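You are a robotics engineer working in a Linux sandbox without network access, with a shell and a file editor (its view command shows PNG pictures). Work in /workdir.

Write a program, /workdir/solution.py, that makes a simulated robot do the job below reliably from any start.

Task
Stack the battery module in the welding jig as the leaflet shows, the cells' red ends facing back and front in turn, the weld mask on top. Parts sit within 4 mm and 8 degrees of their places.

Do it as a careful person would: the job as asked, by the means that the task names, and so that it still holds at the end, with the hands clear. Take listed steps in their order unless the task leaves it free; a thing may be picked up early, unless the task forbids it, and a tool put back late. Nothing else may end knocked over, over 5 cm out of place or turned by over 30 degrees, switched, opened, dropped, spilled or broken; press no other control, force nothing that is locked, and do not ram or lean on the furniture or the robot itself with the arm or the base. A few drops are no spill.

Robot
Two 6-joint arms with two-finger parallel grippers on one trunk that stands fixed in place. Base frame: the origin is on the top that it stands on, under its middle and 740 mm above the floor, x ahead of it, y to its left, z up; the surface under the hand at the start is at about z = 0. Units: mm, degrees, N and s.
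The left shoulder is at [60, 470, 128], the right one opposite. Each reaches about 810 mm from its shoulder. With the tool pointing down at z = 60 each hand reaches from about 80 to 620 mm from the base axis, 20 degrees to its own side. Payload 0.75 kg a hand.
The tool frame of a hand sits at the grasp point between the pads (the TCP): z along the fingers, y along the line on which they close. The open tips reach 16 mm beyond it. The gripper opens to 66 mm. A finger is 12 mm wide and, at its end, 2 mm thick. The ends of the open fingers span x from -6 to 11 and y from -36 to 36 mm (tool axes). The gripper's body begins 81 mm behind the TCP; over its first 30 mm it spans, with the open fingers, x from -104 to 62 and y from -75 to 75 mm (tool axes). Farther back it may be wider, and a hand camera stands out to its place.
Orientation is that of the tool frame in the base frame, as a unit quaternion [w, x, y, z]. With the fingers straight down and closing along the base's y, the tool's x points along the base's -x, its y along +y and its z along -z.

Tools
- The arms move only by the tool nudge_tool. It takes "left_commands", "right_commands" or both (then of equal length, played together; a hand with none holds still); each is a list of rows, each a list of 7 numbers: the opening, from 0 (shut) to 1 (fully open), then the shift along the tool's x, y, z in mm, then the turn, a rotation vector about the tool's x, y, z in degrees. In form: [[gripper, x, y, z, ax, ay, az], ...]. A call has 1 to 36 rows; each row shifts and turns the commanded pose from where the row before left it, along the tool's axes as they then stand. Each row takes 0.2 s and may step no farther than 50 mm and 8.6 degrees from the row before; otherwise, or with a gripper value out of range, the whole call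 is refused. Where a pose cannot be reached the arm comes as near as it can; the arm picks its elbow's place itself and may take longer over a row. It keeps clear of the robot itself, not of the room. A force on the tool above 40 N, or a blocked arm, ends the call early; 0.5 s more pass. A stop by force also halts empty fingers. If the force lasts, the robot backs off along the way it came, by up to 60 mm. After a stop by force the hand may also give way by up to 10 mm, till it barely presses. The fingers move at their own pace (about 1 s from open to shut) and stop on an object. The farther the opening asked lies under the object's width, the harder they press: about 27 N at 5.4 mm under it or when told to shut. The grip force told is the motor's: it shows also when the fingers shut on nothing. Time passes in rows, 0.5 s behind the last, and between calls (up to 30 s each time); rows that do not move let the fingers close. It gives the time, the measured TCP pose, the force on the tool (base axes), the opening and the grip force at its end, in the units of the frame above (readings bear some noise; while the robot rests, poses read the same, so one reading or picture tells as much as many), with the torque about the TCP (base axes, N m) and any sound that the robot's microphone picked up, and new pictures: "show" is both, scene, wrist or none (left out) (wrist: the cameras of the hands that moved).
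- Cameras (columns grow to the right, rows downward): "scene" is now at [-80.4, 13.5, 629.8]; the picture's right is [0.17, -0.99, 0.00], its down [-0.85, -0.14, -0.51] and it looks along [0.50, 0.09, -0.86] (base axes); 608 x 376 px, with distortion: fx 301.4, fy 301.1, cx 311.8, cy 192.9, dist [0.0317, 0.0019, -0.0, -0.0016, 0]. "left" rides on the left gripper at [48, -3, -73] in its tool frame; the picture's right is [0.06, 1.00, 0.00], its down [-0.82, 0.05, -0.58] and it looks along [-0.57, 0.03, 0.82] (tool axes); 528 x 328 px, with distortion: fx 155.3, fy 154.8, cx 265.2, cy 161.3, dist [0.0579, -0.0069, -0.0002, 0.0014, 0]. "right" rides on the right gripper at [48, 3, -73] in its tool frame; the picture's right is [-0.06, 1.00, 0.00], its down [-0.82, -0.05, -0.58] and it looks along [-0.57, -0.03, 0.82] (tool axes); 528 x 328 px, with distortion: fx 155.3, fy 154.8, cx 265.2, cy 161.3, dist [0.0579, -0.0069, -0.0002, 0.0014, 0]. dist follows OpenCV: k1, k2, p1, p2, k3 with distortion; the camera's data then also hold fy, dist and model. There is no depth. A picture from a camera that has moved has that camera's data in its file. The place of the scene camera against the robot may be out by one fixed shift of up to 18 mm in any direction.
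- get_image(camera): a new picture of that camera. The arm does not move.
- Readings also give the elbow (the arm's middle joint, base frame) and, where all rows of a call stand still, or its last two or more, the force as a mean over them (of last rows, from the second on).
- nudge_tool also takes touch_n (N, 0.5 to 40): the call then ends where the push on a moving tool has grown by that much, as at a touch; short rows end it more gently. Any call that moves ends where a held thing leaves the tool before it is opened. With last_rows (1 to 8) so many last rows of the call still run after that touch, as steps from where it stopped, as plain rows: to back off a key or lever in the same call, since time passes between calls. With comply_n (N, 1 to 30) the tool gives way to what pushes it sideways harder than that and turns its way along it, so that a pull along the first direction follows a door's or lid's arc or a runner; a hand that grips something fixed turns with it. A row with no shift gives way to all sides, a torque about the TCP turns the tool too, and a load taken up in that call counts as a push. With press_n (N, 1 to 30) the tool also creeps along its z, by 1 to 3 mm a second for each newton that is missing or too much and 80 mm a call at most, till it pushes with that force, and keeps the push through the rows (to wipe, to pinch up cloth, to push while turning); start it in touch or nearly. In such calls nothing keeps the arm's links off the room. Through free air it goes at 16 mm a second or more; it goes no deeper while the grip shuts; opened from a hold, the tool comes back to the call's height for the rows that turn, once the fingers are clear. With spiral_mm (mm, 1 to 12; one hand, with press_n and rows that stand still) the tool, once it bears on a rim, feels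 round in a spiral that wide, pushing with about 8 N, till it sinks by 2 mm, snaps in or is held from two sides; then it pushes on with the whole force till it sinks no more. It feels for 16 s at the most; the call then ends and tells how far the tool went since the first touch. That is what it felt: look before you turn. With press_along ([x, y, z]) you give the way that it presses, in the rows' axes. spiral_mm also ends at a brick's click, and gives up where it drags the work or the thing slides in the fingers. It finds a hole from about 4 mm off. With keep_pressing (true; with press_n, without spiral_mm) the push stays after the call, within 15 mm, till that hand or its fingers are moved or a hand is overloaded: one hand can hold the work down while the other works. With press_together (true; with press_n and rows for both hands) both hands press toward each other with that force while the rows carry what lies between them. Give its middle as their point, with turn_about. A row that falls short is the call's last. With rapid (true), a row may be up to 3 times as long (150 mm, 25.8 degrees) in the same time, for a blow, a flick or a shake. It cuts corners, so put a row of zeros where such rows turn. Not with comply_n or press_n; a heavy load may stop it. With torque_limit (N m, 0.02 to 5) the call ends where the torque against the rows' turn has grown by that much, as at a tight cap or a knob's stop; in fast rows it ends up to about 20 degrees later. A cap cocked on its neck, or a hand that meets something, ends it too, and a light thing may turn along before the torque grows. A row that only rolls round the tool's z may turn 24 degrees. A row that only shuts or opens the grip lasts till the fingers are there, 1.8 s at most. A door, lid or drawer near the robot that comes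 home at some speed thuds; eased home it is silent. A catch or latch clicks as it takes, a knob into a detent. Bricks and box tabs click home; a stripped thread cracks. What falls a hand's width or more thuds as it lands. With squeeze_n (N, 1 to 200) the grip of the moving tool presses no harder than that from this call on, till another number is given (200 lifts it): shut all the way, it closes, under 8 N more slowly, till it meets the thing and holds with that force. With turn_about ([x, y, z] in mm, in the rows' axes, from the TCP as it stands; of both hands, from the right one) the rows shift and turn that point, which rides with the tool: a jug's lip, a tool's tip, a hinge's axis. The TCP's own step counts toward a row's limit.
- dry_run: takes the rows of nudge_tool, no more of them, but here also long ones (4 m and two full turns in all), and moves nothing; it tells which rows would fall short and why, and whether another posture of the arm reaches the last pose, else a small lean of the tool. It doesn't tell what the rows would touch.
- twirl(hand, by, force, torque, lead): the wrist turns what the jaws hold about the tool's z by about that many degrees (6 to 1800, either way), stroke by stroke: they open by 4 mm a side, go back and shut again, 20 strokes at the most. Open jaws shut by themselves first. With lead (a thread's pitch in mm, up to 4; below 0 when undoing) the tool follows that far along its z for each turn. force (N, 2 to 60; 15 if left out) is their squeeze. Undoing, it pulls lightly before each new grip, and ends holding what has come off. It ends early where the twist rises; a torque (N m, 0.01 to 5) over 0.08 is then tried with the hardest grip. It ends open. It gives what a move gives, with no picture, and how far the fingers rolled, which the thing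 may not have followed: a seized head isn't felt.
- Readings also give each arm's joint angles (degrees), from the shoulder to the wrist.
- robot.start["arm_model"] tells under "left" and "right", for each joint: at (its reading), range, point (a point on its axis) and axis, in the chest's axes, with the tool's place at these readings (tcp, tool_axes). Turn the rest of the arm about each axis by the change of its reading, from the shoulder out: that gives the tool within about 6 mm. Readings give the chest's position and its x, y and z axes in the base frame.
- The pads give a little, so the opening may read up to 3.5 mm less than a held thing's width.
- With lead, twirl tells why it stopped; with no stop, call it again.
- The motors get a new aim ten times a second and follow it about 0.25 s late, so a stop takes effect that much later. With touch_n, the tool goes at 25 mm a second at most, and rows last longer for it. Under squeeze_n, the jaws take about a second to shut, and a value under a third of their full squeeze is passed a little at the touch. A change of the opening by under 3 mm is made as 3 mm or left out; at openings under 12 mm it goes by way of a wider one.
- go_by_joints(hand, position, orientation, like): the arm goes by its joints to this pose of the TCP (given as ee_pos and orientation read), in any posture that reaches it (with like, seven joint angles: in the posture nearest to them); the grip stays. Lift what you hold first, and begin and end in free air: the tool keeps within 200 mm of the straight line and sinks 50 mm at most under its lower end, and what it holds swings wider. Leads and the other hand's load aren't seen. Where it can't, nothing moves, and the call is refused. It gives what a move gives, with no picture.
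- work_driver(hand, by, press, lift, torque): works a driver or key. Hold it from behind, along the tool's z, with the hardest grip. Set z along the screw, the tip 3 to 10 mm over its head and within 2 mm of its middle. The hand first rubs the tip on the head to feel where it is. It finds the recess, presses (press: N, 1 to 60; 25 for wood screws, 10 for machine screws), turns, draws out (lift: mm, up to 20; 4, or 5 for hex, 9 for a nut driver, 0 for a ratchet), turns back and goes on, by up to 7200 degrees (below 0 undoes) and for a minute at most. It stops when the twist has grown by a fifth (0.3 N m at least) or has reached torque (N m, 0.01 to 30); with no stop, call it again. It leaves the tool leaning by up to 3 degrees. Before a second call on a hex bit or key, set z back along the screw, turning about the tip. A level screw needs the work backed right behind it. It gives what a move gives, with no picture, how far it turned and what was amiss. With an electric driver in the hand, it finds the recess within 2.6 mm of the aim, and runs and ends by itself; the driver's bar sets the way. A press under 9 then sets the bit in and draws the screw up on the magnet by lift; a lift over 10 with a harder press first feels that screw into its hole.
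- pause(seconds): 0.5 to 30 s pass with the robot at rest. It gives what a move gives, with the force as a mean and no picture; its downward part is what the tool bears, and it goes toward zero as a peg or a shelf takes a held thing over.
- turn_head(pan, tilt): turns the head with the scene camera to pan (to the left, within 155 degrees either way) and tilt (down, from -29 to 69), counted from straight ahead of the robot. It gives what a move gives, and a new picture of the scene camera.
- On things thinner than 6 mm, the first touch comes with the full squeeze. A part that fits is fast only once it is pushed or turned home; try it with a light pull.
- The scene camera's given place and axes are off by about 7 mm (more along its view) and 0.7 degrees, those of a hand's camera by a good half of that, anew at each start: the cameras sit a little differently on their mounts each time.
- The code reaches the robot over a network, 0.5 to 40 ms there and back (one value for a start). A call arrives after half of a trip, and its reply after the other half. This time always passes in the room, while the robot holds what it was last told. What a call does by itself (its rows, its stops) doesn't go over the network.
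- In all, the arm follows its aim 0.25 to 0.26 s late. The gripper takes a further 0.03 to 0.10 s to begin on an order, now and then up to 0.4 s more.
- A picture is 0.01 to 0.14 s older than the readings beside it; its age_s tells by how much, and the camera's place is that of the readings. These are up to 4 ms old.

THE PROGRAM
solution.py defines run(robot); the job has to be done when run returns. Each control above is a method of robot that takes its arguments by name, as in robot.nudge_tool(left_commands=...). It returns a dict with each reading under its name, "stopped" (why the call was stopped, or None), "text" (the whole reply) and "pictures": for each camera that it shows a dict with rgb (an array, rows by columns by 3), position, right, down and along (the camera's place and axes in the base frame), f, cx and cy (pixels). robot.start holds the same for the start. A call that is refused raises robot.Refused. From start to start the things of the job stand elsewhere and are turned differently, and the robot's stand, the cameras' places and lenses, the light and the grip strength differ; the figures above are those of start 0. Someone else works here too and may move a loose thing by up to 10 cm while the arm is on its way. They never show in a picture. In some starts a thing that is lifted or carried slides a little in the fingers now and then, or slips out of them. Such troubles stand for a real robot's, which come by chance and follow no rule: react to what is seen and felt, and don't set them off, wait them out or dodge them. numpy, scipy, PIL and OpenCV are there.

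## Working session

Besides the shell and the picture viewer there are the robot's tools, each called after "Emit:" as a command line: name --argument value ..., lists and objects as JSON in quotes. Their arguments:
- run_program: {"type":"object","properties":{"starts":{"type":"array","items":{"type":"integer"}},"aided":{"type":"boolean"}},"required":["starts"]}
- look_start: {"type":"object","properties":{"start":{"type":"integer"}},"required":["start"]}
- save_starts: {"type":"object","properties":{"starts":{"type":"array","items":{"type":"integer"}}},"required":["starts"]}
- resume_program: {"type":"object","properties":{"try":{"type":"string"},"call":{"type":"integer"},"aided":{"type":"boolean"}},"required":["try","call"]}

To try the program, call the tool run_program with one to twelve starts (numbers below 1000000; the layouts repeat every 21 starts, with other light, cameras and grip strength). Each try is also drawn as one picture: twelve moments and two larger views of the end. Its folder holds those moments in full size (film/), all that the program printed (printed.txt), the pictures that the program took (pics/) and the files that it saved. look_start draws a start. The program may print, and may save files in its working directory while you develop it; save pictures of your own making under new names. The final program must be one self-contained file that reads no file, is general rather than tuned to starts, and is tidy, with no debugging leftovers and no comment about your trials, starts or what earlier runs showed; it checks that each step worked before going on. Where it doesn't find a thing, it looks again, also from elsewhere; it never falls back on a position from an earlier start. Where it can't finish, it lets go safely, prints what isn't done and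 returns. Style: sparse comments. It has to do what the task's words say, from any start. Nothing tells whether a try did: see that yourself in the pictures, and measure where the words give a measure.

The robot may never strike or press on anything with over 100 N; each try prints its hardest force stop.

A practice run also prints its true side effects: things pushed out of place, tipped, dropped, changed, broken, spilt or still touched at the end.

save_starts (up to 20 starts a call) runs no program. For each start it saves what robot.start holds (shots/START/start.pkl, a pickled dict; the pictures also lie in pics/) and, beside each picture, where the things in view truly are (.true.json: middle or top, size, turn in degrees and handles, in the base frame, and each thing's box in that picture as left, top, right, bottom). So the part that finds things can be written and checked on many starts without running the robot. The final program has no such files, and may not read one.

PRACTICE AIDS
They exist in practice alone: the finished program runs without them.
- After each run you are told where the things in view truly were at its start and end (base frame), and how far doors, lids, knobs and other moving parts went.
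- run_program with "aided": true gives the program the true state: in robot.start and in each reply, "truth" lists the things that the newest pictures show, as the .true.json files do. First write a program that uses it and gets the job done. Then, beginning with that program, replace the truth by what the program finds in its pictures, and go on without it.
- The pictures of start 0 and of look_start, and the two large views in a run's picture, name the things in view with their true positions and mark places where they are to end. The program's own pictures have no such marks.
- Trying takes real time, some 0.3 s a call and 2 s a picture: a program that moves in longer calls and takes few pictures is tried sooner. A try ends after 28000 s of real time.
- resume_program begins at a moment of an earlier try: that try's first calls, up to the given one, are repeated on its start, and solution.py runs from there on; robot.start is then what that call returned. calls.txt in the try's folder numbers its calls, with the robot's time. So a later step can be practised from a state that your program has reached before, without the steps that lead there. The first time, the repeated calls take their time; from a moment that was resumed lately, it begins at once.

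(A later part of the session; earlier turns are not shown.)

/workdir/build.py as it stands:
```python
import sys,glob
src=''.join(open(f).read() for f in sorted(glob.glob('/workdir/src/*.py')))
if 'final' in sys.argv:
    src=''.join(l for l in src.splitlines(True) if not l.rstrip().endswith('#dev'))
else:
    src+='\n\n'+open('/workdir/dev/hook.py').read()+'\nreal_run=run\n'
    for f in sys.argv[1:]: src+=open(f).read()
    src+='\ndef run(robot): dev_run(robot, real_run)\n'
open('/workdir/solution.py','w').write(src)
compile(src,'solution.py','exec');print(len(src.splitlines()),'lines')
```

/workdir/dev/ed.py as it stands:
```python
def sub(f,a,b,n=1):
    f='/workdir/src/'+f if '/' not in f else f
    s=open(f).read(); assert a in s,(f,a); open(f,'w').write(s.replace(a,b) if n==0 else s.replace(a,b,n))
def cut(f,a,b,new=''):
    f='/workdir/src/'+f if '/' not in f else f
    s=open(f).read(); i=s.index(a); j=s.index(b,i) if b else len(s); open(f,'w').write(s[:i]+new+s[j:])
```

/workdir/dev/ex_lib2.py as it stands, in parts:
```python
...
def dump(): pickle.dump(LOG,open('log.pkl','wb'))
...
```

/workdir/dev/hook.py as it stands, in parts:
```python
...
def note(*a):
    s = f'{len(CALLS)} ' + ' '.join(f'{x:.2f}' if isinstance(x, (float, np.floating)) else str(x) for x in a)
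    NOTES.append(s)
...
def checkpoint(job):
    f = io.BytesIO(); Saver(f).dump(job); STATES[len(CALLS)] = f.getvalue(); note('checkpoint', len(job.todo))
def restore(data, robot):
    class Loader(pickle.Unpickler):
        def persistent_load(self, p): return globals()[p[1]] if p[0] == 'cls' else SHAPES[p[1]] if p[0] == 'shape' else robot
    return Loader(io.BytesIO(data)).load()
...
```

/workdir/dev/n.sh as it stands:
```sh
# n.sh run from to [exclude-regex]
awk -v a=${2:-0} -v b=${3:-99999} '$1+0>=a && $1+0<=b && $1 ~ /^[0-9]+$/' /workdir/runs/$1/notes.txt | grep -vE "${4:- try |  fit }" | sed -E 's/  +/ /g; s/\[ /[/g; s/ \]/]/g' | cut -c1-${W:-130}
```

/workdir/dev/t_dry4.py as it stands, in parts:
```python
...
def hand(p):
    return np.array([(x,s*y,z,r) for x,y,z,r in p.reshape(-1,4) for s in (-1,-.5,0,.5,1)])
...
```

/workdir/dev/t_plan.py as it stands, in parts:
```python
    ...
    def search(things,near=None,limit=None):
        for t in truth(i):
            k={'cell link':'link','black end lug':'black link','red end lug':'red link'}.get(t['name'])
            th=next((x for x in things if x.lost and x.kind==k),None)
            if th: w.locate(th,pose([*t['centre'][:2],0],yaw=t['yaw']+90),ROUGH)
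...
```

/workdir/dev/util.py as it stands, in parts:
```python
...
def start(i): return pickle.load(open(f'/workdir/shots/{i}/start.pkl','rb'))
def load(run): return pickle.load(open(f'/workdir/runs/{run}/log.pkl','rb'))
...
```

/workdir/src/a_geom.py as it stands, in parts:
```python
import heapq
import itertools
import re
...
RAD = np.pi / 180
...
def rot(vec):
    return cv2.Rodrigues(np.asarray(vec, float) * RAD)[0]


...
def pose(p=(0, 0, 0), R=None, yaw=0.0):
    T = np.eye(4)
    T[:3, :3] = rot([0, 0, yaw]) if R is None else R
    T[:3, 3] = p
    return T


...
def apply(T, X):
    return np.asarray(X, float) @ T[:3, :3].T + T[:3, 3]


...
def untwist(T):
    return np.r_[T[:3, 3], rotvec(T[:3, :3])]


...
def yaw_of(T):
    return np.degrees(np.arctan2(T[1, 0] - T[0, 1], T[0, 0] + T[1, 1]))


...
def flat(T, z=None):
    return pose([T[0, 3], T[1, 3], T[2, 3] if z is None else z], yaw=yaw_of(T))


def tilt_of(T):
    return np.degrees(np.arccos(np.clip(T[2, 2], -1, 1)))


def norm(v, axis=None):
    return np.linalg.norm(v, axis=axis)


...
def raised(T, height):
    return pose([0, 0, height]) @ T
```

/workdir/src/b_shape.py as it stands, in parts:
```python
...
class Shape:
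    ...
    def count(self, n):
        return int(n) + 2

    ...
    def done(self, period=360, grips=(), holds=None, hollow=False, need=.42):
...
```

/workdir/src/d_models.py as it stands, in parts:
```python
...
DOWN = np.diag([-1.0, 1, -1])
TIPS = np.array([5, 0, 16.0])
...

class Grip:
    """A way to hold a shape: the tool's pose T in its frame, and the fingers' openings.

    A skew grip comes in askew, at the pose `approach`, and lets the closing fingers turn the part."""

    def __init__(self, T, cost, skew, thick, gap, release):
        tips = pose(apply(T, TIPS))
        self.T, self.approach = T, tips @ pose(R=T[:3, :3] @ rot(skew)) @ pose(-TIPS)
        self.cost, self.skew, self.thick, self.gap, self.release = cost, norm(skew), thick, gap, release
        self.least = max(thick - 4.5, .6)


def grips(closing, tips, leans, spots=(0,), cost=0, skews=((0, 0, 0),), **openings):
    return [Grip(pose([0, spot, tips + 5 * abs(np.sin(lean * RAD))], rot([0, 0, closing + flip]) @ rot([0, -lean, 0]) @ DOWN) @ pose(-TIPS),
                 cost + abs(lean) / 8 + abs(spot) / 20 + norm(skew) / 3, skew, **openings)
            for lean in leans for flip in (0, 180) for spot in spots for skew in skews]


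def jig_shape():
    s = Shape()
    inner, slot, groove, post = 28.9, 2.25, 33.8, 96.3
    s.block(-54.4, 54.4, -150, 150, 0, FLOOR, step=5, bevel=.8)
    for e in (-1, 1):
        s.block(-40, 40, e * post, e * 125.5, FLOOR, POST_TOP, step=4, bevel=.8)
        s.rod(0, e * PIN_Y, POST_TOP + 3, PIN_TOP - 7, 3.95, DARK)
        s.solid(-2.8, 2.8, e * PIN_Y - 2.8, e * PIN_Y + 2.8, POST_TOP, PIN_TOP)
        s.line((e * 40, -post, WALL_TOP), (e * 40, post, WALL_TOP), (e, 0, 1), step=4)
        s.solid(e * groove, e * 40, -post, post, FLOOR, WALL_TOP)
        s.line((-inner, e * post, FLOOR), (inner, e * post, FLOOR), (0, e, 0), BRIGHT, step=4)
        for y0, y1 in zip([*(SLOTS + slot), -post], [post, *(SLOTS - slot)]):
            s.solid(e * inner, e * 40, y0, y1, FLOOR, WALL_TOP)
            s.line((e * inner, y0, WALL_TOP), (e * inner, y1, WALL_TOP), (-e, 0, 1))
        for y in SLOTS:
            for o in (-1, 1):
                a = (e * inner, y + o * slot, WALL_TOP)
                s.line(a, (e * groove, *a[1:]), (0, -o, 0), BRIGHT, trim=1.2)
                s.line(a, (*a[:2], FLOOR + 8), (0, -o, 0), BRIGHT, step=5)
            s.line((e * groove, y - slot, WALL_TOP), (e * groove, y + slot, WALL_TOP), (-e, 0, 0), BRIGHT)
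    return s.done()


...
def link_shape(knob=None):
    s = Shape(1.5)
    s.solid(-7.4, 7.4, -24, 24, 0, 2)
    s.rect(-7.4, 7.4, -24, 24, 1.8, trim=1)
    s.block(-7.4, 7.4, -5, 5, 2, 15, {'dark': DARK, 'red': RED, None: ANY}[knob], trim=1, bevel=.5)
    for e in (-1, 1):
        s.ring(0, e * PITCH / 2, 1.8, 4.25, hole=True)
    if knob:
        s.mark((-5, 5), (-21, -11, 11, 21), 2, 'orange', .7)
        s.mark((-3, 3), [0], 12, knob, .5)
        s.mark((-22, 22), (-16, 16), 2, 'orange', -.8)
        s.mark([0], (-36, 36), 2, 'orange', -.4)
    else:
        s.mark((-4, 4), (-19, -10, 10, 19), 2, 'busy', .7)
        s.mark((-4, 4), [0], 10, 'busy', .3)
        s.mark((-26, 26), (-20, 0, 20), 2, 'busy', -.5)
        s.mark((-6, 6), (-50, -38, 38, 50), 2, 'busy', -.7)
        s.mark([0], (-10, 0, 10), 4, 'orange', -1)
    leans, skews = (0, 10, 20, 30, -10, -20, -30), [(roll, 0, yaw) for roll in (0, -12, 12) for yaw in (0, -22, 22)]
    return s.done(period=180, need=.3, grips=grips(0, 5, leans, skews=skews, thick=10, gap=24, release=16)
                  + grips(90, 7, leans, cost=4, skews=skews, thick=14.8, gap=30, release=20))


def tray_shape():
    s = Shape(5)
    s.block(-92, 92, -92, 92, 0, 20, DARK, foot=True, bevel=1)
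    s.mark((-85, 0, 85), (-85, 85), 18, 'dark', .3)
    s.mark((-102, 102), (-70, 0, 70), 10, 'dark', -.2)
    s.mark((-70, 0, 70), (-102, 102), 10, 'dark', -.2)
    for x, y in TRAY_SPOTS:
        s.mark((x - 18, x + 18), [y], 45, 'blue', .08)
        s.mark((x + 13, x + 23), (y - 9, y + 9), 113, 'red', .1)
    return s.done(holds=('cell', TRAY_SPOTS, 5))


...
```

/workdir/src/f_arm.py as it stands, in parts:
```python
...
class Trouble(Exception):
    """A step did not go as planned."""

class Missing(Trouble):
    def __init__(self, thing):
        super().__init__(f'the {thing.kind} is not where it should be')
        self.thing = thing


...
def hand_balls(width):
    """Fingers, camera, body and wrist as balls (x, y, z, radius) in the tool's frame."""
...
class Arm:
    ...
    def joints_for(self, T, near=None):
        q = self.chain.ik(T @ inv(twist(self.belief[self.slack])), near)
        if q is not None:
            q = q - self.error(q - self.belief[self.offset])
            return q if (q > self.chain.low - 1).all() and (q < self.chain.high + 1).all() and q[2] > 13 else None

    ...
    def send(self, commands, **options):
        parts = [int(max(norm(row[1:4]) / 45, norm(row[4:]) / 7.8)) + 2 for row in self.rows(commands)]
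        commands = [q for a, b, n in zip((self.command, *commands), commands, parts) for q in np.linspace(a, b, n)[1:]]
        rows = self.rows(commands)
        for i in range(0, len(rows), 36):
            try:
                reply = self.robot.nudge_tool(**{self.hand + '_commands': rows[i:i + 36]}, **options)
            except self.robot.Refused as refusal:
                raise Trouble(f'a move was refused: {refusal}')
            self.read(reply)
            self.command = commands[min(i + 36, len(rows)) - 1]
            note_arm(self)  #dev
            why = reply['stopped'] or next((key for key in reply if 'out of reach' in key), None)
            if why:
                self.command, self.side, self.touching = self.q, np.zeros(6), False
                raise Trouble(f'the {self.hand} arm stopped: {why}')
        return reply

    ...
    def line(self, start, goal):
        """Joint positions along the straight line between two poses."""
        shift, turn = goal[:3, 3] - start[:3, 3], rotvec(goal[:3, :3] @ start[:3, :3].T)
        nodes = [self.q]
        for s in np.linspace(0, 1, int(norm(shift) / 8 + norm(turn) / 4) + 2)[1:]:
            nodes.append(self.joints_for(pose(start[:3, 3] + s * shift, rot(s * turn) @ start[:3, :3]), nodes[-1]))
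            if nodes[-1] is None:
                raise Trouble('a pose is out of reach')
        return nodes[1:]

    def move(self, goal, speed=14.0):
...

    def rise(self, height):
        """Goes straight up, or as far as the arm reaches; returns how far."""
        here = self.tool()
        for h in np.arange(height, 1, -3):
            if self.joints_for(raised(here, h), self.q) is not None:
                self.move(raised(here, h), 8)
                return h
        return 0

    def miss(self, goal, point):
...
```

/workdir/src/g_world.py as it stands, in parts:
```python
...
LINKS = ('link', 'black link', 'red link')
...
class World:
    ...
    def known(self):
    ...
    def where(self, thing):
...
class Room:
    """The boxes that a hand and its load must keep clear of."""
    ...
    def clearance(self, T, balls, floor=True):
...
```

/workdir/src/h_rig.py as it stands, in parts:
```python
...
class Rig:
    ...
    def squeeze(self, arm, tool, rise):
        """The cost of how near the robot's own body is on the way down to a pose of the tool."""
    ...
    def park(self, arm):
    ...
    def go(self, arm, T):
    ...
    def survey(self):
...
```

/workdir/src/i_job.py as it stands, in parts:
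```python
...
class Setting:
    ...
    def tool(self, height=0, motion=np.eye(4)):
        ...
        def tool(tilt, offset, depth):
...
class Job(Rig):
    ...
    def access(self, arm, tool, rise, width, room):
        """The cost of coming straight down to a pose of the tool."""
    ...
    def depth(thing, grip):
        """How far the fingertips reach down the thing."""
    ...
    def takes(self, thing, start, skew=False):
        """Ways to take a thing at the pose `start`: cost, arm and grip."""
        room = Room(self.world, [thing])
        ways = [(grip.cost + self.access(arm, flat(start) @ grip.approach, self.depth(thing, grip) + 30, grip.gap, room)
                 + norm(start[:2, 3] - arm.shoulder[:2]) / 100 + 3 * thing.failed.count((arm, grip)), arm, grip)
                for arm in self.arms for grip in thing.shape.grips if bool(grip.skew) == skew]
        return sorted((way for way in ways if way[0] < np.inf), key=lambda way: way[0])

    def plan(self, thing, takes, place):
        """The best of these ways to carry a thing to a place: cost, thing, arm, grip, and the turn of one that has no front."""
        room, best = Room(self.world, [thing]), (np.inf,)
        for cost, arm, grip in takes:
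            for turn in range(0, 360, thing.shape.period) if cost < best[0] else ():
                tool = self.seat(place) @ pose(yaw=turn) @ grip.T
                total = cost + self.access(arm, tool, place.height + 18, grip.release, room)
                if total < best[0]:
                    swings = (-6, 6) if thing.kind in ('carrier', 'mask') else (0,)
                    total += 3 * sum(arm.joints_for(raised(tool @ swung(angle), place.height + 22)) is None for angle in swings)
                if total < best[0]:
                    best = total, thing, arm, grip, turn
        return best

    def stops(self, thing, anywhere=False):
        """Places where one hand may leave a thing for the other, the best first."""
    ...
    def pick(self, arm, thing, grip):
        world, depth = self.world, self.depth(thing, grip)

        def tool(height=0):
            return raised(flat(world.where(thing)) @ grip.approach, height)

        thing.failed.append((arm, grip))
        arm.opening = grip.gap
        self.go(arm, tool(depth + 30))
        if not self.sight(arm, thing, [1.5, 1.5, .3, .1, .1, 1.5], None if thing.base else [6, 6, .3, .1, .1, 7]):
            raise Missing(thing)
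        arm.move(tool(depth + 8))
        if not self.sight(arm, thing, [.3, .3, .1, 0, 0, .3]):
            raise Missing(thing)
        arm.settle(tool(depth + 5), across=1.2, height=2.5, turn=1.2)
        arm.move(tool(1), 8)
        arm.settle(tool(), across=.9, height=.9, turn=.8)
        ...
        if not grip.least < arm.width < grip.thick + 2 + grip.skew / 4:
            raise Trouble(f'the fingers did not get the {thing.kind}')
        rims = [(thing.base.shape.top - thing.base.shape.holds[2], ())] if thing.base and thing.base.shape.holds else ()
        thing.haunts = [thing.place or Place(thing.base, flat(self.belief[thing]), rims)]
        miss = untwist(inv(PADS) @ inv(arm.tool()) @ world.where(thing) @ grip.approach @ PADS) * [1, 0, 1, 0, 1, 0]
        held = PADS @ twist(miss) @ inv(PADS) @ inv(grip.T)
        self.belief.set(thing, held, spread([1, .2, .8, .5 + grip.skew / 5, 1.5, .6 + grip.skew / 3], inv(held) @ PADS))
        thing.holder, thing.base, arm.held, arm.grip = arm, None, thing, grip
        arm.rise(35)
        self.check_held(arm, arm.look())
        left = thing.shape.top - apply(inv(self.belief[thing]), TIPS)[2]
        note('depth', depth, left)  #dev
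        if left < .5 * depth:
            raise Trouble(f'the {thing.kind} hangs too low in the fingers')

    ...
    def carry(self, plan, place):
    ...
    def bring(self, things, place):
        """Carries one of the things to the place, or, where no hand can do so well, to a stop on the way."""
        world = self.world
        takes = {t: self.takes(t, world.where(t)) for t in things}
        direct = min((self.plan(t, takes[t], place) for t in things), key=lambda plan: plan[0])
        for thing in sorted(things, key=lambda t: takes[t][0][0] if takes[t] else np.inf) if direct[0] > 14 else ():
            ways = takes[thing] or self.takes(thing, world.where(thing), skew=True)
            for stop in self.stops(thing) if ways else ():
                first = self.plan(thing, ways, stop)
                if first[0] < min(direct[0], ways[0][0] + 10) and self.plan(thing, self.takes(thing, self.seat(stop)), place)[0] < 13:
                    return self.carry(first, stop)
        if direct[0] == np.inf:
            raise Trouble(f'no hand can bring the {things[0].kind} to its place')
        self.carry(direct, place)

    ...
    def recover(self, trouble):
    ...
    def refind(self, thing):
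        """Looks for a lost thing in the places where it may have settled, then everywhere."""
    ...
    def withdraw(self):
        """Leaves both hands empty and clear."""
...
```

Emit:
run_program --starts '[44,22,42]'

```text
start 44: the program ran to its end; ended at 291 s after 251 calls; force stops 0; side effects: none; picture: runs/020_start44/film.png
truly, at the start (base frame, mm): small battery cell middle [290.0, 306.0, 65.0], turned -87.0 degrees; small battery cell middle [293.0, 244.0, 65.0], turned -87.0 degrees; small battery cell middle [297.0, 182.0, 65.0], turned -87.0 degrees; small battery cell middle [394.0, 312.0, 65.0], turned -87.0 degrees; small battery cell middle [397.0, 250.0, 65.0], turned -87.0 degrees; small battery cell middle [401.0, 188.0, 65.0], turned -87.0 degrees; insulating plate middle [385.0, -238.0, 57.0], turned -93.0 degrees; insulating plate middle [384.0, -274.0, 57.0], turned -93.0 degrees; insulating plate middle [382.0, -310.0, 57.0], turned -93.0 degrees; insulating plate middle [380.0, -346.0, 57.0], turned -93.0 degrees; insulating plate middle [378.0, -382.0, 57.0], turned -93.0 degrees; link carrier middle [109.0, -287.0, 7.0], turned -37.0 degrees; cell link middle [65.0, 48.0, 8.0], turned 91.0 degrees; cell link middle [350.0, 19.0, 8.0], turned 35.0 degrees; cell link middle [55.0, -138.0, 8.0], turned -151.0 degrees; cell link middle [328.0, -57.0, 8.0], turned 162.0 degrees
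truly, at the end (base frame, mm): small battery cell middle [290.0, 306.0, 65.0], turned -87.0 degrees; small battery cell middle [293.0, 244.0, 65.0], turned -87.0 degrees; small battery cell middle [297.0, 182.0, 65.0], turned -87.0 degrees; small battery cell middle [394.0, 312.0, 65.0], turned -87.0 degrees; small battery cell middle [397.0, 250.0, 65.0], turned -87.0 degrees; small battery cell middle [401.0, 188.0, 65.0], turned -87.0 degrees; insulating plate middle [385.0, -238.0, 57.0], turned -93.0 degrees; insulating plate middle [384.0, -274.0, 57.0], turned -93.0 degrees; insulating plate middle [382.0, -310.0, 57.0], turned -93.0 degrees; insulating plate middle [380.0, -346.0, 57.0], turned -93.0 degrees; insulating plate middle [378.0, -382.0, 57.0], turned -93.0 degrees; link carrier middle [109.0, -287.0, 7.0], turned -37.0 degrees; cell link middle [65.0, 48.0, 8.0], turned 91.0 degrees; cell link middle [350.0, 19.0, 8.0], turned 35.0 degrees; cell link middle [55.0, -138.0, 8.0], turned -151.0 degrees; cell link middle [328.0, -57.0, 8.0], turned 162.0 degrees
calls 251 wall 243 cpu 38

start 22: the program ran to its end; ended at 289 s after 298 calls; force stops 0; side effects: none; picture: runs/020_start22/film.png
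truly, at the start (base frame, mm): small battery cell middle [281.0, 269.0, 65.0], turned -89.0 degrees; small battery cell middle [282.0, 207.0, 65.0], turned -89.0 degrees; small battery cell middle [283.0, 145.0, 65.0], turned -89.0 degrees; small battery cell middle [385.0, 271.0, 65.0], turned -89.0 degrees; small battery cell middle [386.0, 209.0, 65.0], turned -89.0 degrees; small battery cell middle [387.0, 147.0, 65.0], turned -89.0 degrees; insulating plate middle [286.0, -350.0, 57.0], turned -78.0 degrees; insulating plate middle [294.0, -386.0, 57.0], turned -78.0 degrees; insulating plate middle [301.0, -421.0, 57.0], turned -78.0 degrees; insulating plate middle [309.0, -456.0, 57.0], turned -78.0 degrees; insulating plate middle [317.0, -491.0, 57.0], turned -78.0 degrees; link carrier middle [191.0, -376.0, 7.0], turned -91.0 degrees; cell link middle [386.0, -35.0, 8.0], turned -144.0 degrees; cell link middle [342.0, -172.0, 8.0], turned -67.0 degrees; cell link middle [503.0, -391.0, 8.0], turned -136.0 degrees; cell link middle [110.0, -357.0, 8.0], turned 158.0 degrees
truly, at the end (base frame, mm): small battery cell middle [281.0, 269.0, 65.0], turned -89.0 degrees; small battery cell middle [282.0, 207.0, 65.0], turned -89.0 degrees; small battery cell middle [283.0, 145.0, 65.0], turned -89.0 degrees; small battery cell middle [385.0, 271.0, 65.0], turned -89.0 degrees; small battery cell middle [386.0, 209.0, 65.0], turned -89.0 degrees; small battery cell middle [387.0, 147.0, 65.0], turned -89.0 degrees; insulating plate middle [286.0, -350.0, 57.0], turned -78.0 degrees; insulating plate middle [294.0, -386.0, 57.0], turned -78.0 degrees; insulating plate middle [301.0, -421.0, 57.0], turned -78.0 degrees; insulating plate middle [309.0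, -456.0, 57.0], turned -78.0 degrees; insulating plate middle [317.0, -491.0, 57.0], turned -78.0 degrees; link carrier middle [191.0, -376.0, 7.0], turned -91.0 degrees; cell link middle [386.0, -35.0, 8.0], turned -144.0 degrees; cell link middle [342.0, -172.0, 8.0], turned -67.0 degrees; cell link middle [503.0, -391.0, 8.0], turned -136.0 degrees; cell link middle [110.0, -357.0, 8.0], turned 158.0 degrees
calls 298 wall 264 cpu 43

start 42: the program ran to its end; ended at 161 s after 199 calls; force stops 0; side effects: none; picture: runs/020_start42/film.png
truly, at the start (base frame, mm): small battery cell middle [363.0, 453.0, 65.0], turned -88.0 degrees; small battery cell middle [365.0, 391.0, 65.0], turned -88.0 degrees; small battery cell middle [368.0, 329.0, 65.0], turned -88.0 degrees; small battery cell middle [467.0, 457.0, 65.0], turned -88.0 degrees; small battery cell middle [469.0, 395.0, 65.0], turned -88.0 degrees; small battery cell middle [472.0, 333.0, 65.0], turned -88.0 degrees; insulating plate middle [412.0, -143.0, 57.0], turned -92.0 degrees; insulating plate middle [411.0, -179.0, 57.0], turned -92.0 degrees; insulating plate middle [410.0, -215.0, 57.0], turned -92.0 degrees; insulating plate middle [408.0, -251.0, 57.0], turned -92.0 degrees; insulating plate middle [407.0, -287.0, 57.0], turned -92.0 degrees; link carrier middle [169.0, -305.0, 7.0], turned -166.0 degrees; cell link middle [319.0, 43.0, 8.0], turned 73.0 degrees; cell link middle [434.0, 15.0, 8.0], turned -130.0 degrees; cell link middle [259.0, -181.0, 8.0], turned 126.0 degrees; cell link middle [417.0, -82.0, 8.0], turned 140.0 degrees
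truly, at the end (base frame, mm): small battery cell middle [363.0, 453.0, 65.0], turned -88.0 degrees; small battery cell middle [365.0, 391.0, 65.0], turned -88.0 degrees; small battery cell middle [368.0, 329.0, 65.0], turned -88.0 degrees; small battery cell middle [467.0, 457.0, 65.0], turned -88.0 degrees; small battery cell middle [469.0, 395.0, 65.0], turned -88.0 degrees; small battery cell middle [472.0, 333.0, 65.0], turned -88.0 degrees; insulating plate middle [412.0, -143.0, 57.0], turned -92.0 degrees; insulating plate middle [411.0, -179.0, 57.0], turned -92.0 degrees; insulating plate middle [410.0, -215.0, 57.0], turned -92.0 degrees; insulating plate middle [408.0, -251.0, 57.0], turned -92.0 degrees; insulating plate middle [407.0, -287.0, 57.0], turned -92.0 degrees; link carrier middle [169.0, -305.0, 7.0], turned -166.0 degrees; cell link middle [319.0, 43.0, 8.0], turned 73.0 degrees; cell link middle [434.0, 15.0, 8.0], turned -130.0 degrees; cell link middle [259.0, -181.0, 8.0], turned 126.0 degrees; cell link middle [417.0, -82.0, 8.0], turned 140.0 degrees
calls 199 wall 165 cpu 23
```

```bash
cd /workdir; for r in 44 22 42; do grep -E "TAKES|WIDE|Error" runs/020_start$r/notes.txt | sed -E "s/  +/ /g; s/'//g" | cut -c1-900; echo; done
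```

```text
147 TAKES carrier [ 106.1 -284.8 52.6] False 22 [4r/0/10.2/0, 4r/0/10.2/0, 4r/0/10.2/0, 4r/0/10.2/0]
172 TAKES mask [196.4 296.6 0.6] False 36 [3l/0/13.4/0, 3l/0/13.4/0, 4l/0/13.4/0, 4l/0/13.4/0]
182 TAKES link [ 51.7 -132.7 119.1] False 16 [3r/0/10/0, 4r/0/10/0, 5r/10/10/0, 6r/10/10/0]
202 TAKES link [ 238.9 -500.4 114.6] False 16 [4r/10/10/0, 5r/20/10/0, 5r/20/10/0, 7r/30/10/0]
202 TAKES link [325.3 -54.9 71.6] False 26 [5r/0/10/0, 6r/10/10/0, 6r/10/10/0, 6r/10/10/0]
202 TAKES link [348.7 24.8 124.9] False 25 [5l/0/10/0, 6r/0/10/0, 7l/10/10/0, 7l/10/10/0]
202 TAKES link [60.3 50.4 0.6] False 0 []
207 TAKES link [60.3 50.4 0.6] True 0 []
237 WIDE 3 [(1, l, 180, 15, 30), (1, r, 75, -15, 0), (7, r, 90, -15, 0)]
240 TAKES black link [121. 188.3 4.5] False 13 [3l/0/10/0, 3l/0/10/0, 4l/10/10/0, 4l/10/10/0]
251 TAKES red link [ 350.2 -496.5 123.1] False 28 [3r/0/10/0, 3r/0/10/0, 4r/10/10/0, 4r/10/10/0]

129 TAKES carrier [ 193.1 -374.8 -1.4] False 5 [5r/10/10.2/0, 6r/20/10.2/0, 6r/20/10.2/0, 7r/28/10.2/0]
154 TAKES mask [ 78.2 285.4 147.2] False 26 [3l/0/13.4/0, 3l/0/13.4/0, 3l/0/13.4/0, 3l/0/13.4/0]
154 TAKES link [389.6 -35.2 125.8] False 19 [5r/0/10/0, 5r/0/10/0, 7r/10/10/0, 7r/10/10/0]
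154 TAKES link [ 507.8 -390.8 133.5] False 20 [5r/0/10/0, 5r/0/10/0, 6r/10/10/0, 6r/10/10/0]
154 TAKES link [ 345.8 -171.7 22.3] False 18 [4r/0/10/0, 5r/10/10/0, 5r/10/10/0, 5r/10/10/0]
157 TAKES link [ 114. -356.8 67.8] False 0 []
191 TAKES link [ 114. -356.8 67.8] True 2 [16r/20/10/12, 22r/30/10/25]
286 WIDE 12 [(1, r, 195, 30, -30), (3, r, 15, -15, 30), (3, r, 195, 15, -30), (6, r, 0, -15, 30), (7, r, 0, -15, 15), (7, r, 210, 30, -30), (8, r, 30, -15, 30), (8, r, 165, 45, 30), (8, r, 210, 15, -30), (9, r, 180, 30, 15), (9, r, 180, 45, 15), (10, r, 195, 30, -15)]
289 TAKES link [ 375.7 -559.7 96.3] False 27 [3r/0/10/0, 3r/0/10/0, 5r/10/10/0, 5r/10/10/0]
298 TAKES black link [348.3 399.6 107. ] False 28 [3l/0/10/0, 3l/0/10/0, 4l/10/10/0, 4l/10/10/0]
298 TAKES red link [ 375.4 -278.3 165.5] False 24 [4r/0/10/0, 4r/0/10/0, 5r/10/10/0, 5r/10/10/0]

76 TAKES carrier [ 169.8 -310.2 -76.3] False 18 [4r/0/10.2/0, 4r/0/10.2/0, 4r/0/10.2/0, 5r/10/10.2/0]
112 TAKES mask [235.1 419.8 168.4] False 35 [7l/28/13.4/0, 8l/0/13.4/0, 8l/0/13.4/0, 8l/0/13.4/0]
112 TAKES link [ 261.4 -184.9 35.5] False 19 [3r/0/10/0, 3r/0/10/0, 5r/10/10/0, 5r/10/10/0]
112 TAKES link [437.1 12.9 139.6] False 7 [7l/10/10/0, 8l/20/10/0, 10l/30/10/0, 10l/10/10/0]
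112 TAKES link [420.3 -86.4 49.4] False 10 [5r/0/10/0, 7r/10/10/0, 8r/20/10/0, 9r/30/10/0]
112 TAKES link [ 527.6 -286.7 -17.7] False 23 [5r/0/10/0, 5r/0/10/0, 6r/10/10/0, 6r/10/10/0]
112 TAKES link [321.4 40.3 162.9] False 10 [8l/20/10/0, 8l/0/10/0, 8l/10/10/0, 9r/0/10/0]
120 TAKES black link [130.2 353.5 168.3] False 0 []
199 TAKES black link [130.2 353.5 168.3] True 12 [16l/10/14.8/25, 16l/20/14.8/22, 17l/20/14.8/25, 17l/30/14.8/22]
199 TAKES red link [ 612.6 -209.6 75.6] False 2 [9r/20/10/0, 10r/30/10/0]
199 TAKES red link [ 612.6 -209.6 75.6] True 7 [14r/30/10/12, 16r/20/10/22, 17r/30/10/22, 17r/30/10/22]
```

```bash
cd /workdir/dev; python - <<'E'
from ed import *
cut('d_models.py','class Grip:','def jig_shape','''class Grip:
    """A way to hold a shape: the tool's pose T in its frame, and the fingers' openings.

    A skew grip, for tight spots, comes in rolled and turned, at the pose `approach`, and lets the closing fingers turn the part."""

    def __init__(self, T, cost, thick, gap, release, roll=0, yaw=0):
        tips = pose(apply(T, TIPS))
        self.T, self.approach = T, tips @ pose(R=rot([0, 0, yaw]) @ T[:3, :3] @ rot([roll, 0, 0])) @ pose(-TIPS)
        self.skew = np.hypot(roll, yaw)
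        self.cost, self.rise = cost + abs(roll) / 3 + abs(yaw) / 6, 12 if self.skew else 30
        self.thick, self.least, self.gap, self.release = thick, max(thick - 4.5, .6), gap, release


def grips(closing, tips, leans, spots=(0,), cost=0, **details):
    return [Grip(pose([0, spot, tips + 5 * abs(np.sin(lean * RAD))], rot([0, 0, closing + flip]) @ rot([0, -lean, 0]) @ DOWN) @ pose(-TIPS),
                 cost + abs(lean) / 8 + abs(spot) / 20, **details) for lean in leans for flip in (0, 180) for spot in spots]


''')
cut('d_models.py','    leans, skews = (0, 10','def tray_shape','''    along, across = dict(thick=10, gap=24, release=16), dict(thick=14.8, gap=26, release=20, cost=4)
    ways = grips(0, 5, range(-30, 31, 10), **along) + grips(90, 7, range(-30, 31, 10), **across)
    for roll, yaw in itertools.product((0, -11, 11, -22, 22), (0, -14, 14, -28, 28)):
        if roll or yaw:
            skew = dict(leans=np.arange(-30, 46, 7.5), roll=roll, yaw=yaw)
            ways += grips(0, 5 + abs(roll) / 6, **along, **skew) + grips(90, 7 + abs(roll) / 22, **across, **skew)
    return s.done(period=180, need=.3, grips=sorted(ways, key=lambda grip: grip.cost))


''')
cut('i_job.py','''        room = Room(self.world, [thing])
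        ways = [(grip.cost''','    def plan(','''        room, ways = Room(self.world, [thing]), []
        for grip, arm in itertools.product((g for g in thing.shape.grips if bool(g.skew) == skew), self.arms):
            if skew and sum(way[0] < grip.cost + 8 for way in ways) > 4:
                break
            cost = grip.cost + self.access(arm, flat(start) @ grip.approach, self.depth(thing, grip) + grip.rise, grip.gap, room)
            if cost < np.inf:
                ways.append((cost + norm(start[:2, 3] - arm.shoulder[:2]) / 100 + 4 * thing.failed.count((arm, grip)), arm, grip))
        return sorted(ways, key=lambda way: way[0])

''')
sub('i_job.py','self.go(arm, tool(depth + 30))','self.go(arm, tool(depth + grip.rise))')
sub('i_job.py','arm.rise(35)','arm.rise(min(35, depth + grip.rise))')
sub('i_job.py','''            ways = takes[thing] or self.takes(thing, world.where(thing), skew=True)
''','''            ways = takes[thing]
            if not ways or ways[0][0] > 13:
                ways = sorted(ways + self.takes(thing, world.where(thing), skew=True), key=lambda way: way[0])
''')
sub('f_arm.py','''class Missing(Trouble):''','''class Unreached(Trouble):
    """The arm stopped short of its goal without touching anything."""


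class Missing(Trouble):''')
sub('f_arm.py','''                raise Trouble(f'the {self.hand} arm stopped: {why}')''','''                raise (Trouble if reply['stopped'] else Unreached)(f'the {self.hand} arm stopped: {why}')''')
sub('f_arm.py','''                self.move(raised(here, h), 8)
                return h
        return 0
''','''                with contextlib.suppress(Unreached):
                    self.move(raised(here, h), 8)
                break
        return self.tool()[2, 3] - here[2, 3]
''')
sub('f_arm.py',"raise Trouble('a pose is out of reach')","raise Unreached('a pose is out of reach')")
sub('a_geom.py','import heapq\n','import contextlib\nimport heapq\n')
E
cat > x_hard.py <<'E'
def real_run(robot):
    job=Job(robot);job.survey();w=job.world
    job.search([t for t in w.things if t.lost])
    for a in job.arms: job.park(a)
    checkpoint(job)
    for t in [t for t in w.known() if t.kind in LINKS]:
        T=w.where(t);ways=job.takes(t,T)
        if ways and ways[0][0]<9: continue
        for attempt in range(3):
          try:
            ways=sorted(job.takes(t,w.where(t))+job.takes(t,w.where(t),True),key=lambda w:w[0])
            note('TAKES',t.kind,untwist(T)[[0,1,5]],len(ways),[f"{c:.0f}{a.hand[0]}/{tilt_of(g.T@pose(R=DOWN)):.0f}/{g.thick}/{g.skew:.0f}" for c,a,g in ways[:6]])
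            if not ways: break
            ways=[x for x in ways if x[2].skew]
            stop,plan=next((s,p) for s in job.stops(t) for p in [job.plan(t,ways,s)] if p[0]<ways[0][0]+3)
            job.carry(plan,stop);break
          except Trouble as e:
            note('TROUBLE',e);job.recover(e)
            if t.lost: job.refind(t)
    job.withdraw()
E
cd ..; python build.py dev/x_hard.py
```

```text
1981 lines
```

Emit:
run_program --starts '[44,22,42]'

```text
start 44: the program ran to its end; ended at 451 s after 290 calls; force stops 0; side effects: none; picture: runs/021_start44/film.png
truly, at the start (base frame, mm): small battery cell middle [290.0, 306.0, 65.0], turned -87.0 degrees; small battery cell middle [293.0, 244.0, 65.0], turned -87.0 degrees; small battery cell middle [297.0, 182.0, 65.0], turned -87.0 degrees; small battery cell middle [394.0, 312.0, 65.0], turned -87.0 degrees; small battery cell middle [397.0, 250.0, 65.0], turned -87.0 degrees; small battery cell middle [401.0, 188.0, 65.0], turned -87.0 degrees; insulating plate middle [385.0, -238.0, 57.0], turned -93.0 degrees; insulating plate middle [384.0, -274.0, 57.0], turned -93.0 degrees; insulating plate middle [382.0, -310.0, 57.0], turned -93.0 degrees; insulating plate middle [380.0, -346.0, 57.0], turned -93.0 degrees; insulating plate middle [378.0, -382.0, 57.0], turned -93.0 degrees; link carrier middle [109.0, -287.0, 7.0], turned -37.0 degrees; cell link middle [65.0, 48.0, 8.0], turned 91.0 degrees; cell link middle [350.0, 19.0, 8.0], turned 35.0 degrees; cell link middle [55.0, -138.0, 8.0], turned -151.0 degrees; cell link middle [328.0, -57.0, 8.0], turned 162.0 degrees
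truly, at the end (base frame, mm): small battery cell middle [290.0, 306.0, 65.0], turned -87.0 degrees; small battery cell middle [293.0, 244.0, 65.0], turned -87.0 degrees; small battery cell middle [297.0, 182.0, 65.0], turned -87.0 degrees; small battery cell middle [394.0, 312.0, 65.0], turned -87.0 degrees; small battery cell middle [397.0, 250.0, 65.0], turned -87.0 degrees; small battery cell middle [401.0, 188.0, 65.0], turned -87.0 degrees; insulating plate middle [385.0, -238.0, 57.0], turned -93.0 degrees; insulating plate middle [384.0, -274.0, 57.0], turned -93.0 degrees; insulating plate middle [382.0, -310.0, 57.0], turned -93.0 degrees; insulating plate middle [380.0, -346.0, 57.0], turned -93.0 degrees; insulating plate middle [378.0, -382.0, 57.0], turned -93.0 degrees; link carrier middle [109.0, -287.0, 7.0], turned -37.0 degrees; cell link middle [421.0, 2.0, 8.0], turned -87.0 degrees; cell link middle [350.0, 19.0, 8.0], turned 35.0 degrees; cell link middle [55.0, -138.0, 8.0], turned -151.0 degrees; cell link middle [328.0, -57.0, 8.0], turned 162.0 degrees
calls 290 wall 355 cpu 44

start 22: the program ran to its end; ended at 310 s after 188 calls; force stops 0; side effects: none; picture: runs/021_start22/film.png
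truly, at the start (base frame, mm): small battery cell middle [281.0, 269.0, 65.0], turned -89.0 degrees; small battery cell middle [282.0, 207.0, 65.0], turned -89.0 degrees; small battery cell middle [283.0, 145.0, 65.0], turned -89.0 degrees; small battery cell middle [385.0, 271.0, 65.0], turned -89.0 degrees; small battery cell middle [386.0, 209.0, 65.0], turned -89.0 degrees; small battery cell middle [387.0, 147.0, 65.0], turned -89.0 degrees; insulating plate middle [286.0, -350.0, 57.0], turned -78.0 degrees; insulating plate middle [294.0, -386.0, 57.0], turned -78.0 degrees; insulating plate middle [301.0, -421.0, 57.0], turned -78.0 degrees; insulating plate middle [309.0, -456.0, 57.0], turned -78.0 degrees; insulating plate middle [317.0, -491.0, 57.0], turned -78.0 degrees; link carrier middle [191.0, -376.0, 7.0], turned -91.0 degrees; cell link middle [386.0, -35.0, 8.0], turned -144.0 degrees; cell link middle [342.0, -172.0, 8.0], turned -67.0 degrees; cell link middle [503.0, -391.0, 8.0], turned -136.0 degrees; cell link middle [110.0, -357.0, 8.0], turned 158.0 degrees
truly, at the end (base frame, mm): small battery cell middle [281.0, 269.0, 65.0], turned -89.0 degrees; small battery cell middle [282.0, 207.0, 65.0], turned -89.0 degrees; small battery cell middle [283.0, 145.0, 65.0], turned -89.0 degrees; small battery cell middle [385.0, 271.0, 65.0], turned -89.0 degrees; small battery cell middle [386.0, 209.0, 65.0], turned -89.0 degrees; small battery cell middle [387.0, 147.0, 65.0], turned -89.0 degrees; insulating plate middle [286.0, -350.0, 57.0], turned -78.0 degrees; insulating plate middle [294.0, -386.0, 57.0], turned -78.0 degrees; insulating plate middle [301.0, -421.0, 57.0], turned -78.0 degrees; insulating plate middle [309.0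, -456.0, 57.0], turned -78.0 degrees; insulating plate middle [317.0, -491.0, 57.0], turned -78.0 degrees; link carrier middle [191.0, -376.0, 7.0], turned -91.0 degrees; cell link middle [386.0, -35.0, 8.0], turned -144.0 degrees; cell link middle [342.0, -172.0, 8.0], turned -67.0 degrees; cell link middle [503.0, -391.0, 8.0], turned -136.0 degrees; cell link middle [320.0, 2.0, 8.0], turned 91.0 degrees
calls 188 wall 225 cpu 30

start 42: the program ran to its end; ended at 272 s after 314 calls; force stops 0; side effects: none; picture: runs/021_start42/film.png
truly, at the start (base frame, mm): small battery cell middle [363.0, 453.0, 65.0], turned -88.0 degrees; small battery cell middle [365.0, 391.0, 65.0], turned -88.0 degrees; small battery cell middle [368.0, 329.0, 65.0], turned -88.0 degrees; small battery cell middle [467.0, 457.0, 65.0], turned -88.0 degrees; small battery cell middle [469.0, 395.0, 65.0], turned -88.0 degrees; small battery cell middle [472.0, 333.0, 65.0], turned -88.0 degrees; insulating plate middle [412.0, -143.0, 57.0], turned -92.0 degrees; insulating plate middle [411.0, -179.0, 57.0], turned -92.0 degrees; insulating plate middle [410.0, -215.0, 57.0], turned -92.0 degrees; insulating plate middle [408.0, -251.0, 57.0], turned -92.0 degrees; insulating plate middle [407.0, -287.0, 57.0], turned -92.0 degrees; link carrier middle [169.0, -305.0, 7.0], turned -166.0 degrees; cell link middle [319.0, 43.0, 8.0], turned 73.0 degrees; cell link middle [434.0, 15.0, 8.0], turned -130.0 degrees; cell link middle [259.0, -181.0, 8.0], turned 126.0 degrees; cell link middle [417.0, -82.0, 8.0], turned 140.0 degrees
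truly, at the end (base frame, mm): small battery cell middle [363.0, 453.0, 65.0], turned -88.0 degrees; small battery cell middle [365.0, 391.0, 65.0], turned -88.0 degrees; small battery cell middle [368.0, 329.0, 65.0], turned -88.0 degrees; small battery cell middle [467.0, 457.0, 65.0], turned -88.0 degrees; small battery cell middle [469.0, 395.0, 65.0], turned -88.0 degrees; small battery cell middle [472.0, 333.0, 65.0], turned -88.0 degrees; insulating plate middle [412.0, -143.0, 57.0], turned -92.0 degrees; insulating plate middle [411.0, -179.0, 57.0], turned -92.0 degrees; insulating plate middle [410.0, -215.0, 57.0], turned -92.0 degrees; insulating plate middle [408.0, -251.0, 57.0], turned -92.0 degrees; insulating plate middle [407.0, -287.0, 57.0], turned -92.0 degrees; link carrier middle [169.0, -305.0, 7.0], turned -166.0 degrees; cell link middle [319.0, 43.0, 8.0], turned 73.0 degrees; cell link middle [434.0, 15.0, 8.0], turned -130.0 degrees; cell link middle [259.0, -181.0, 8.0], turned 126.0 degrees; cell link middle [115.0, 4.0, 8.0], turned 136.0 degrees
calls 314 wall 214 cpu 22
```

```bash
cd /workdir; for r in 44 22 42; do W=170 bash dev/n.sh 021_start$r $(grep -m1 checkpoint runs/021_start$r/notes.txt | cut -d' ' -f1) 9999 ' try | jig ' | sed "s/'//g"; echo; done
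```

```text
190 checkpoint 0
242 TAKES link [60.9 48.4 0.6] 1 [14r/15/14.8/14]
242 carry link right 14.42 [420. 0. 0. 0. 0. 0.] lean 15.00 14.80 14.00
258 fit 28 link 0.64 107 [0.8 0.9 -0.5 0.1 -0.1 -0.1] chi 0.85
260 fit 29 link 0.70 88 [-0.3 0.2 0. 0.1 0. 0.] chi 0.95
266 grip miss [-0.3 -0.1 -0.3 0.1 0.2 0.4]
267 width 13.90
269 fit 30 link held 0.62 77 [-0.2 1.5 0.3 -0.7 1.1 -2.8] chi 1.84
269 depth 6.71 7.27
274 fit 31 link held 0.69 78 [0. 0.2 0.3 0.8 0.5 0.2] chi 1.11
276 fit 32 link held 0.73 79 [0. 0. 0.2 0.3 0.2 0.1] chi 0.64
276 seat 2.33 2.51 [1.3 -4.6 -2.3 -0.3 0.3 -0.3]
280 fit 33 link 0.74 80 [1.7 -6.1 0.1 -0. -0.1 2.5] chi 2.80
280 placed link True [0.8 -4.8 0. 0. -0. 2.5]

116 checkpoint 0
144 TAKES link [113.8 -356.3 67.9] 7 [11r/20/10/0, 14r/15/10/11, 14r/23/10/11, 15r/15/10/11, 16r/23/10/11, 16r/23/10/11]
144 carry link right 13.60 [320. 0. 0. 0. 0. 0.] lean 15.00 10 11.00
154 fit 29 link 0.51 73 [0.5 -0.3 0. 0.1 -0. 0.3] chi 0.44
156 fit 30 link 0.54 76 [0.3 -0. 0. 0.2 -0. 0.] chi 0.77
159 grip miss [-0.1 -0.1 -0.2 -0.2 0.3 -0.1]
160 width 10.40
162 fit 31 link held 0.44 64 [-0.2 -0.1 0.5 -0.6 0.9 -0.2] chi 0.81
162 depth 6.87 7.21
174 fit 32 link held 0.43 62 [-0.2 0.1 0.1 0.2 0.2 -0.1] chi 0.75
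176 fit 33 link held 0.43 62 [0. 0.1 0. 0.2 0.1 -0.] chi 0.34
176 seat 1.26 1.49 [-1.2 -1.9 -1.3 -0.5 0.2 -0.1]
180 fit 34 link 0.46 73 [2. 2.6 0.4 0.1 -0. 0.8] chi 1.56
180 placed link True [1.6 2.2 0. 0. -0. 0.8]

56 checkpoint 0
56 TAKES link [420. -86.6 49.4] 7 [9r/0/10/11, 10r/8/10/14, 11r/15/10/14, 11r/15/10/14, 12r/8/10/14, 12r/20/14.8/0]
63 carry link right 9.93 [120. 0. 0. 0. 0. 45.] lean 0.00 10 11.00
65 fit 29 link 0.43 82 [0.3 -1. 0.7 -0.1 -0.1 0.] chi 1.00
67 fit 30 link 0.50 93 [-0. 0.5 0.3 -0.1 -0.1 -0.1] chi 1.13
70 grip miss [-0. 0.4 -0.2 -0. 0.3 -0.2]
71 width 9.00
73 fit 31 link held 0.40 58 [1. -0.8 1.1 -2.8 -0.4 -0.1] chi 1.85
73 depth 8.17 7.15
84 fit 32 link held 0.31 69 [0.1 -0.1 0.6 0. -0.3 0.1] chi 1.10
85 sink 4 [-0.8 -0.5 0.4 0.1 0.2 0.3]
87 fit 33 link held 0.40 81 [-0.3 0.1 0.5 1. -0.3 0.3] chi 1.38
87 seat -0.96 -0.53 [0.7 -0.1 1. -0.9 -0.4 -0.1]
91 fit 34 link 0.40 95 [-1.3 0.6 -0.4 0. -0. 0.5] chi 0.77
91 placed link True [-1.1 0.5 -0.1 0. -0. 0.5]
205 TAKES black link [129.9 352.9 168.1] 5 [12l/23/14.8/14, 15l/23/10/28, 16l/30/10/28, 17l/8/14.8/28, 17l/23/14.8/14]
217 carry black link left 12.51 [120. 80. 0. 0. 0. 45.] lean 22.50 14.80 14.00
243 fit 35 black link 0.58 99 [-0.8 0.4 0.4 -0.1 0. 0.] chi 0.63
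245 fit 36 black link 0.57 102 [-0.2 0.2 -0.1 -0. 0. 0.1] chi 0.60
246 grip miss [-0.2 0.5 -0.8 0. 0.2 -0.2]
247 width 13.70
249 fit 37 black link held 0.63 85 [-0.1 -2.1 0.2 1.4 0.6 1.] chi 2.53
249 depth 6.09 5.88
275 shifted black link 0.34 0.66 [0.2 0.2 0.7 -0.2 -9.9 0.7]
275 fit 38 black link held 0.69 77 [0. -0. -0.1 0.1 -0.1 -0.4] chi 0.73
277 fit 39 black link held 0.71 78 [0.1 -0.1 -0.1 0. -0.1 -0.1] chi 0.52
277 seat 0.84 1.12 [0.1 5.1 -0.8 0.6 0.2 0.3]
281 fit 40 black link 0.65 88 [-3.2 -3.6 -0. 0. 0. -0.7] chi 2.11
281 placed black link True [-2.4 -2.7 -0. 0. 0. -0.7]
281 TAKES red link [612.6 -208.7 75.9] 7 [9r/20/10/0, 10r/30/10/0, 11r/23/10/14, 12r/30/10/14, 12r/30/10/14, 13r/38/10/14]
281 carry red link right 11.32 [80. -80. 0. 0. 0. 135.] lean 22.50 10 14.00
291 fit 41 red link 0.56 85 [1.8 -1.5 0.5 0. -0.1 0.7] chi 1.51
293 fit 42 red link 0.57 64 [-0.4 0.2 0.1 0. 0. 0.] chi 0.98
298 grip miss [0.5 0.6 -0. -0. -0.2 0.2]
299 width 9.80
301 fit 43 red link held 0.71 66 [-0.9 0.1 0.4 0.8 -0.1 -0.] chi 1.09
301 depth 8.09 7.26
305 fit 44 red link held 0.62 66 [-0.1 -0. 0.4 -0.3 1. -0.] chi 1.14
307 fit 45 red link held 0.65 67 [-0.1 0. 0.1 -0.1 0.6 0.] chi 0.70
307 seat 1.06 1.42 [-0.7 -4.4 -1.1 -0.3 0.8 0.3]
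311 fit 46 red link 0.49 61 [3.1 -3.9 0.2 -0.1 -0. -1.9] chi 2.18
311 placed red link True [2.4 -2.9 0. -0. 0. -2.]
```

```bash
cd /workdir; cat dev/x_set.py | head -20; cat > dev/x_sq2.py <<'E'
def real_run(robot):
    L=pickle.load(open('/workdir/runs/021_start44/log.pkl','rb'));job=restore(L['states'][190],robot);w=job.world
    t=min((t for t in w.known() if t.kind=='link'),key=lambda t:norm(w.where(t)[:2,3]));T=w.where(t)
    room=Room(w,[t,w.things[0]]);rng=np.random.default_rng(0);out=[];n=0;t0=time.time()
    while n<900 and time.time()-t0<600:
        arm=job.arms[rng.integers(2)];yaw,lean,roll=rng.uniform(0,360),rng.uniform(-50,60),rng.uniform(-26,26)
        tool=pose([*T[:2,3],8+5*abs(np.sin(lean*RAD))],rot([0,0,yaw_of(T)+yaw])@rot([0,-lean,0])@rot([roll,0,0])@DOWN)@pose(-TIPS)
        B=hand_balls(26);body=min(job.body.clearance(raised(tool,h),B,False) for h in(0,20))
        if body<-4: continue
        gap=min(room.clearance(raised(tool,h),B,False) for h in(0,20))
        if gap<1 or room.clearance(tool,B)<0 or any(q is None or q[2]<20 for q in [arm.joints_for(raised(tool,h)) for h in(0,20)]): continue
        n+=1;c=job.squeeze(arm,tool,20)
        out.append((c,arm.hand[0],round(yaw),round(lean),round(roll),round(gap),round(body)))
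    pickle.dump(out,open('sq.pkl','wb'))
E
python build.py dev/x_sq2.py
```

```text
def real_run(robot):
    job = Job(robot); rng = np.random.default_rng(1)
    for a in job.arms: job.park(a)
    point = np.array([5, 0, 96.])
    for arm in job.arms:
        e = np.sign(arm.shoulder[1])
        for k in range(14):
            T = pose([rng.uniform(150, 260), e * rng.uniform(10, 160), 225], rot([0, 0, rng.choice([0, -90 * e, 90 * e])]) @ DOWN)
            if arm.joints_for(raised(T, 15)) is None: continue
            arm.parked = False
            arm.travel([arm.joints_for(raised(T, 15))]); arm.move(raised(T, 2), 8)
            n = len(CALLS); ok = arm.settle(T, point, across=.45, height=1.0, turn=.6, tries=12)
            a = apply(arm.tool(), point); arm.plunge(8, point)
            note('result', arm.hand, int(arm.q[2]), ok, len(CALLS) - n - 1, 'plunge', apply(arm.tool(), point) - a, (arm.band * 100).astype(int))
        job.park(arm)
1975 lines
```

Emit:
resume_program --try "021_start44" --call 190

```text
start 44: the program ran to its end; ended at 465 s after 853 calls; force stops 0; side effects: none; picture: runs/022_start44/film.png
truly, at the start (base frame, mm): small battery cell middle [290.0, 306.0, 65.0], turned -87.0 degrees; small battery cell middle [293.0, 244.0, 65.0], turned -87.0 degrees; small battery cell middle [297.0, 182.0, 65.0], turned -87.0 degrees; small battery cell middle [394.0, 312.0, 65.0], turned -87.0 degrees; small battery cell middle [397.0, 250.0, 65.0], turned -87.0 degrees; small battery cell middle [401.0, 188.0, 65.0], turned -87.0 degrees; insulating plate middle [385.0, -238.0, 57.0], turned -93.0 degrees; insulating plate middle [384.0, -274.0, 57.0], turned -93.0 degrees; insulating plate middle [382.0, -310.0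, 57.0], turned -93.0 degrees; insulating plate middle [380.0, -346.0, 57.0], turned -93.0 degrees; insulating plate middle [378.0, -382.0, 57.0], turned -93.0 degrees; link carrier middle [109.0, -287.0, 7.0], turned -37.0 degrees; cell link middle [65.0, 48.0, 8.0], turned 91.0 degrees; cell link middle [350.0, 19.0, 8.0], turned 35.0 degrees; cell link middle [55.0, -138.0, 8.0], turned -151.0 degrees; cell link middle [328.0, -57.0, 8.0], turned 162.0 degrees
truly, at the end (base frame, mm): small battery cell middle [290.0, 306.0, 65.0], turned -87.0 degrees; small battery cell middle [293.0, 244.0, 65.0], turned -87.0 degrees; small battery cell middle [297.0, 182.0, 65.0], turned -87.0 degrees; small battery cell middle [394.0, 312.0, 65.0], turned -87.0 degrees; small battery cell middle [397.0, 250.0, 65.0], turned -87.0 degrees; small battery cell middle [401.0, 188.0, 65.0], turned -87.0 degrees; insulating plate middle [385.0, -238.0, 57.0], turned -93.0 degrees; insulating plate middle [384.0, -274.0, 57.0], turned -93.0 degrees; insulating plate middle [382.0, -310.0, 57.0], turned -93.0 degrees; insulating plate middle [380.0, -346.0, 57.0], turned -93.0 degrees; insulating plate middle [378.0, -382.0, 57.0], turned -93.0 degrees; link carrier middle [109.0, -287.0, 7.0], turned -37.0 degrees; cell link middle [65.0, 48.0, 8.0], turned 91.0 degrees; cell link middle [350.0, 19.0, 8.0], turned 35.0 degrees; cell link middle [55.0, -138.0, 8.0], turned -151.0 degrees; cell link middle [328.0, -57.0, 8.0], turned 162.0 degrees
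calls 853 wall 252 cpu 59
```

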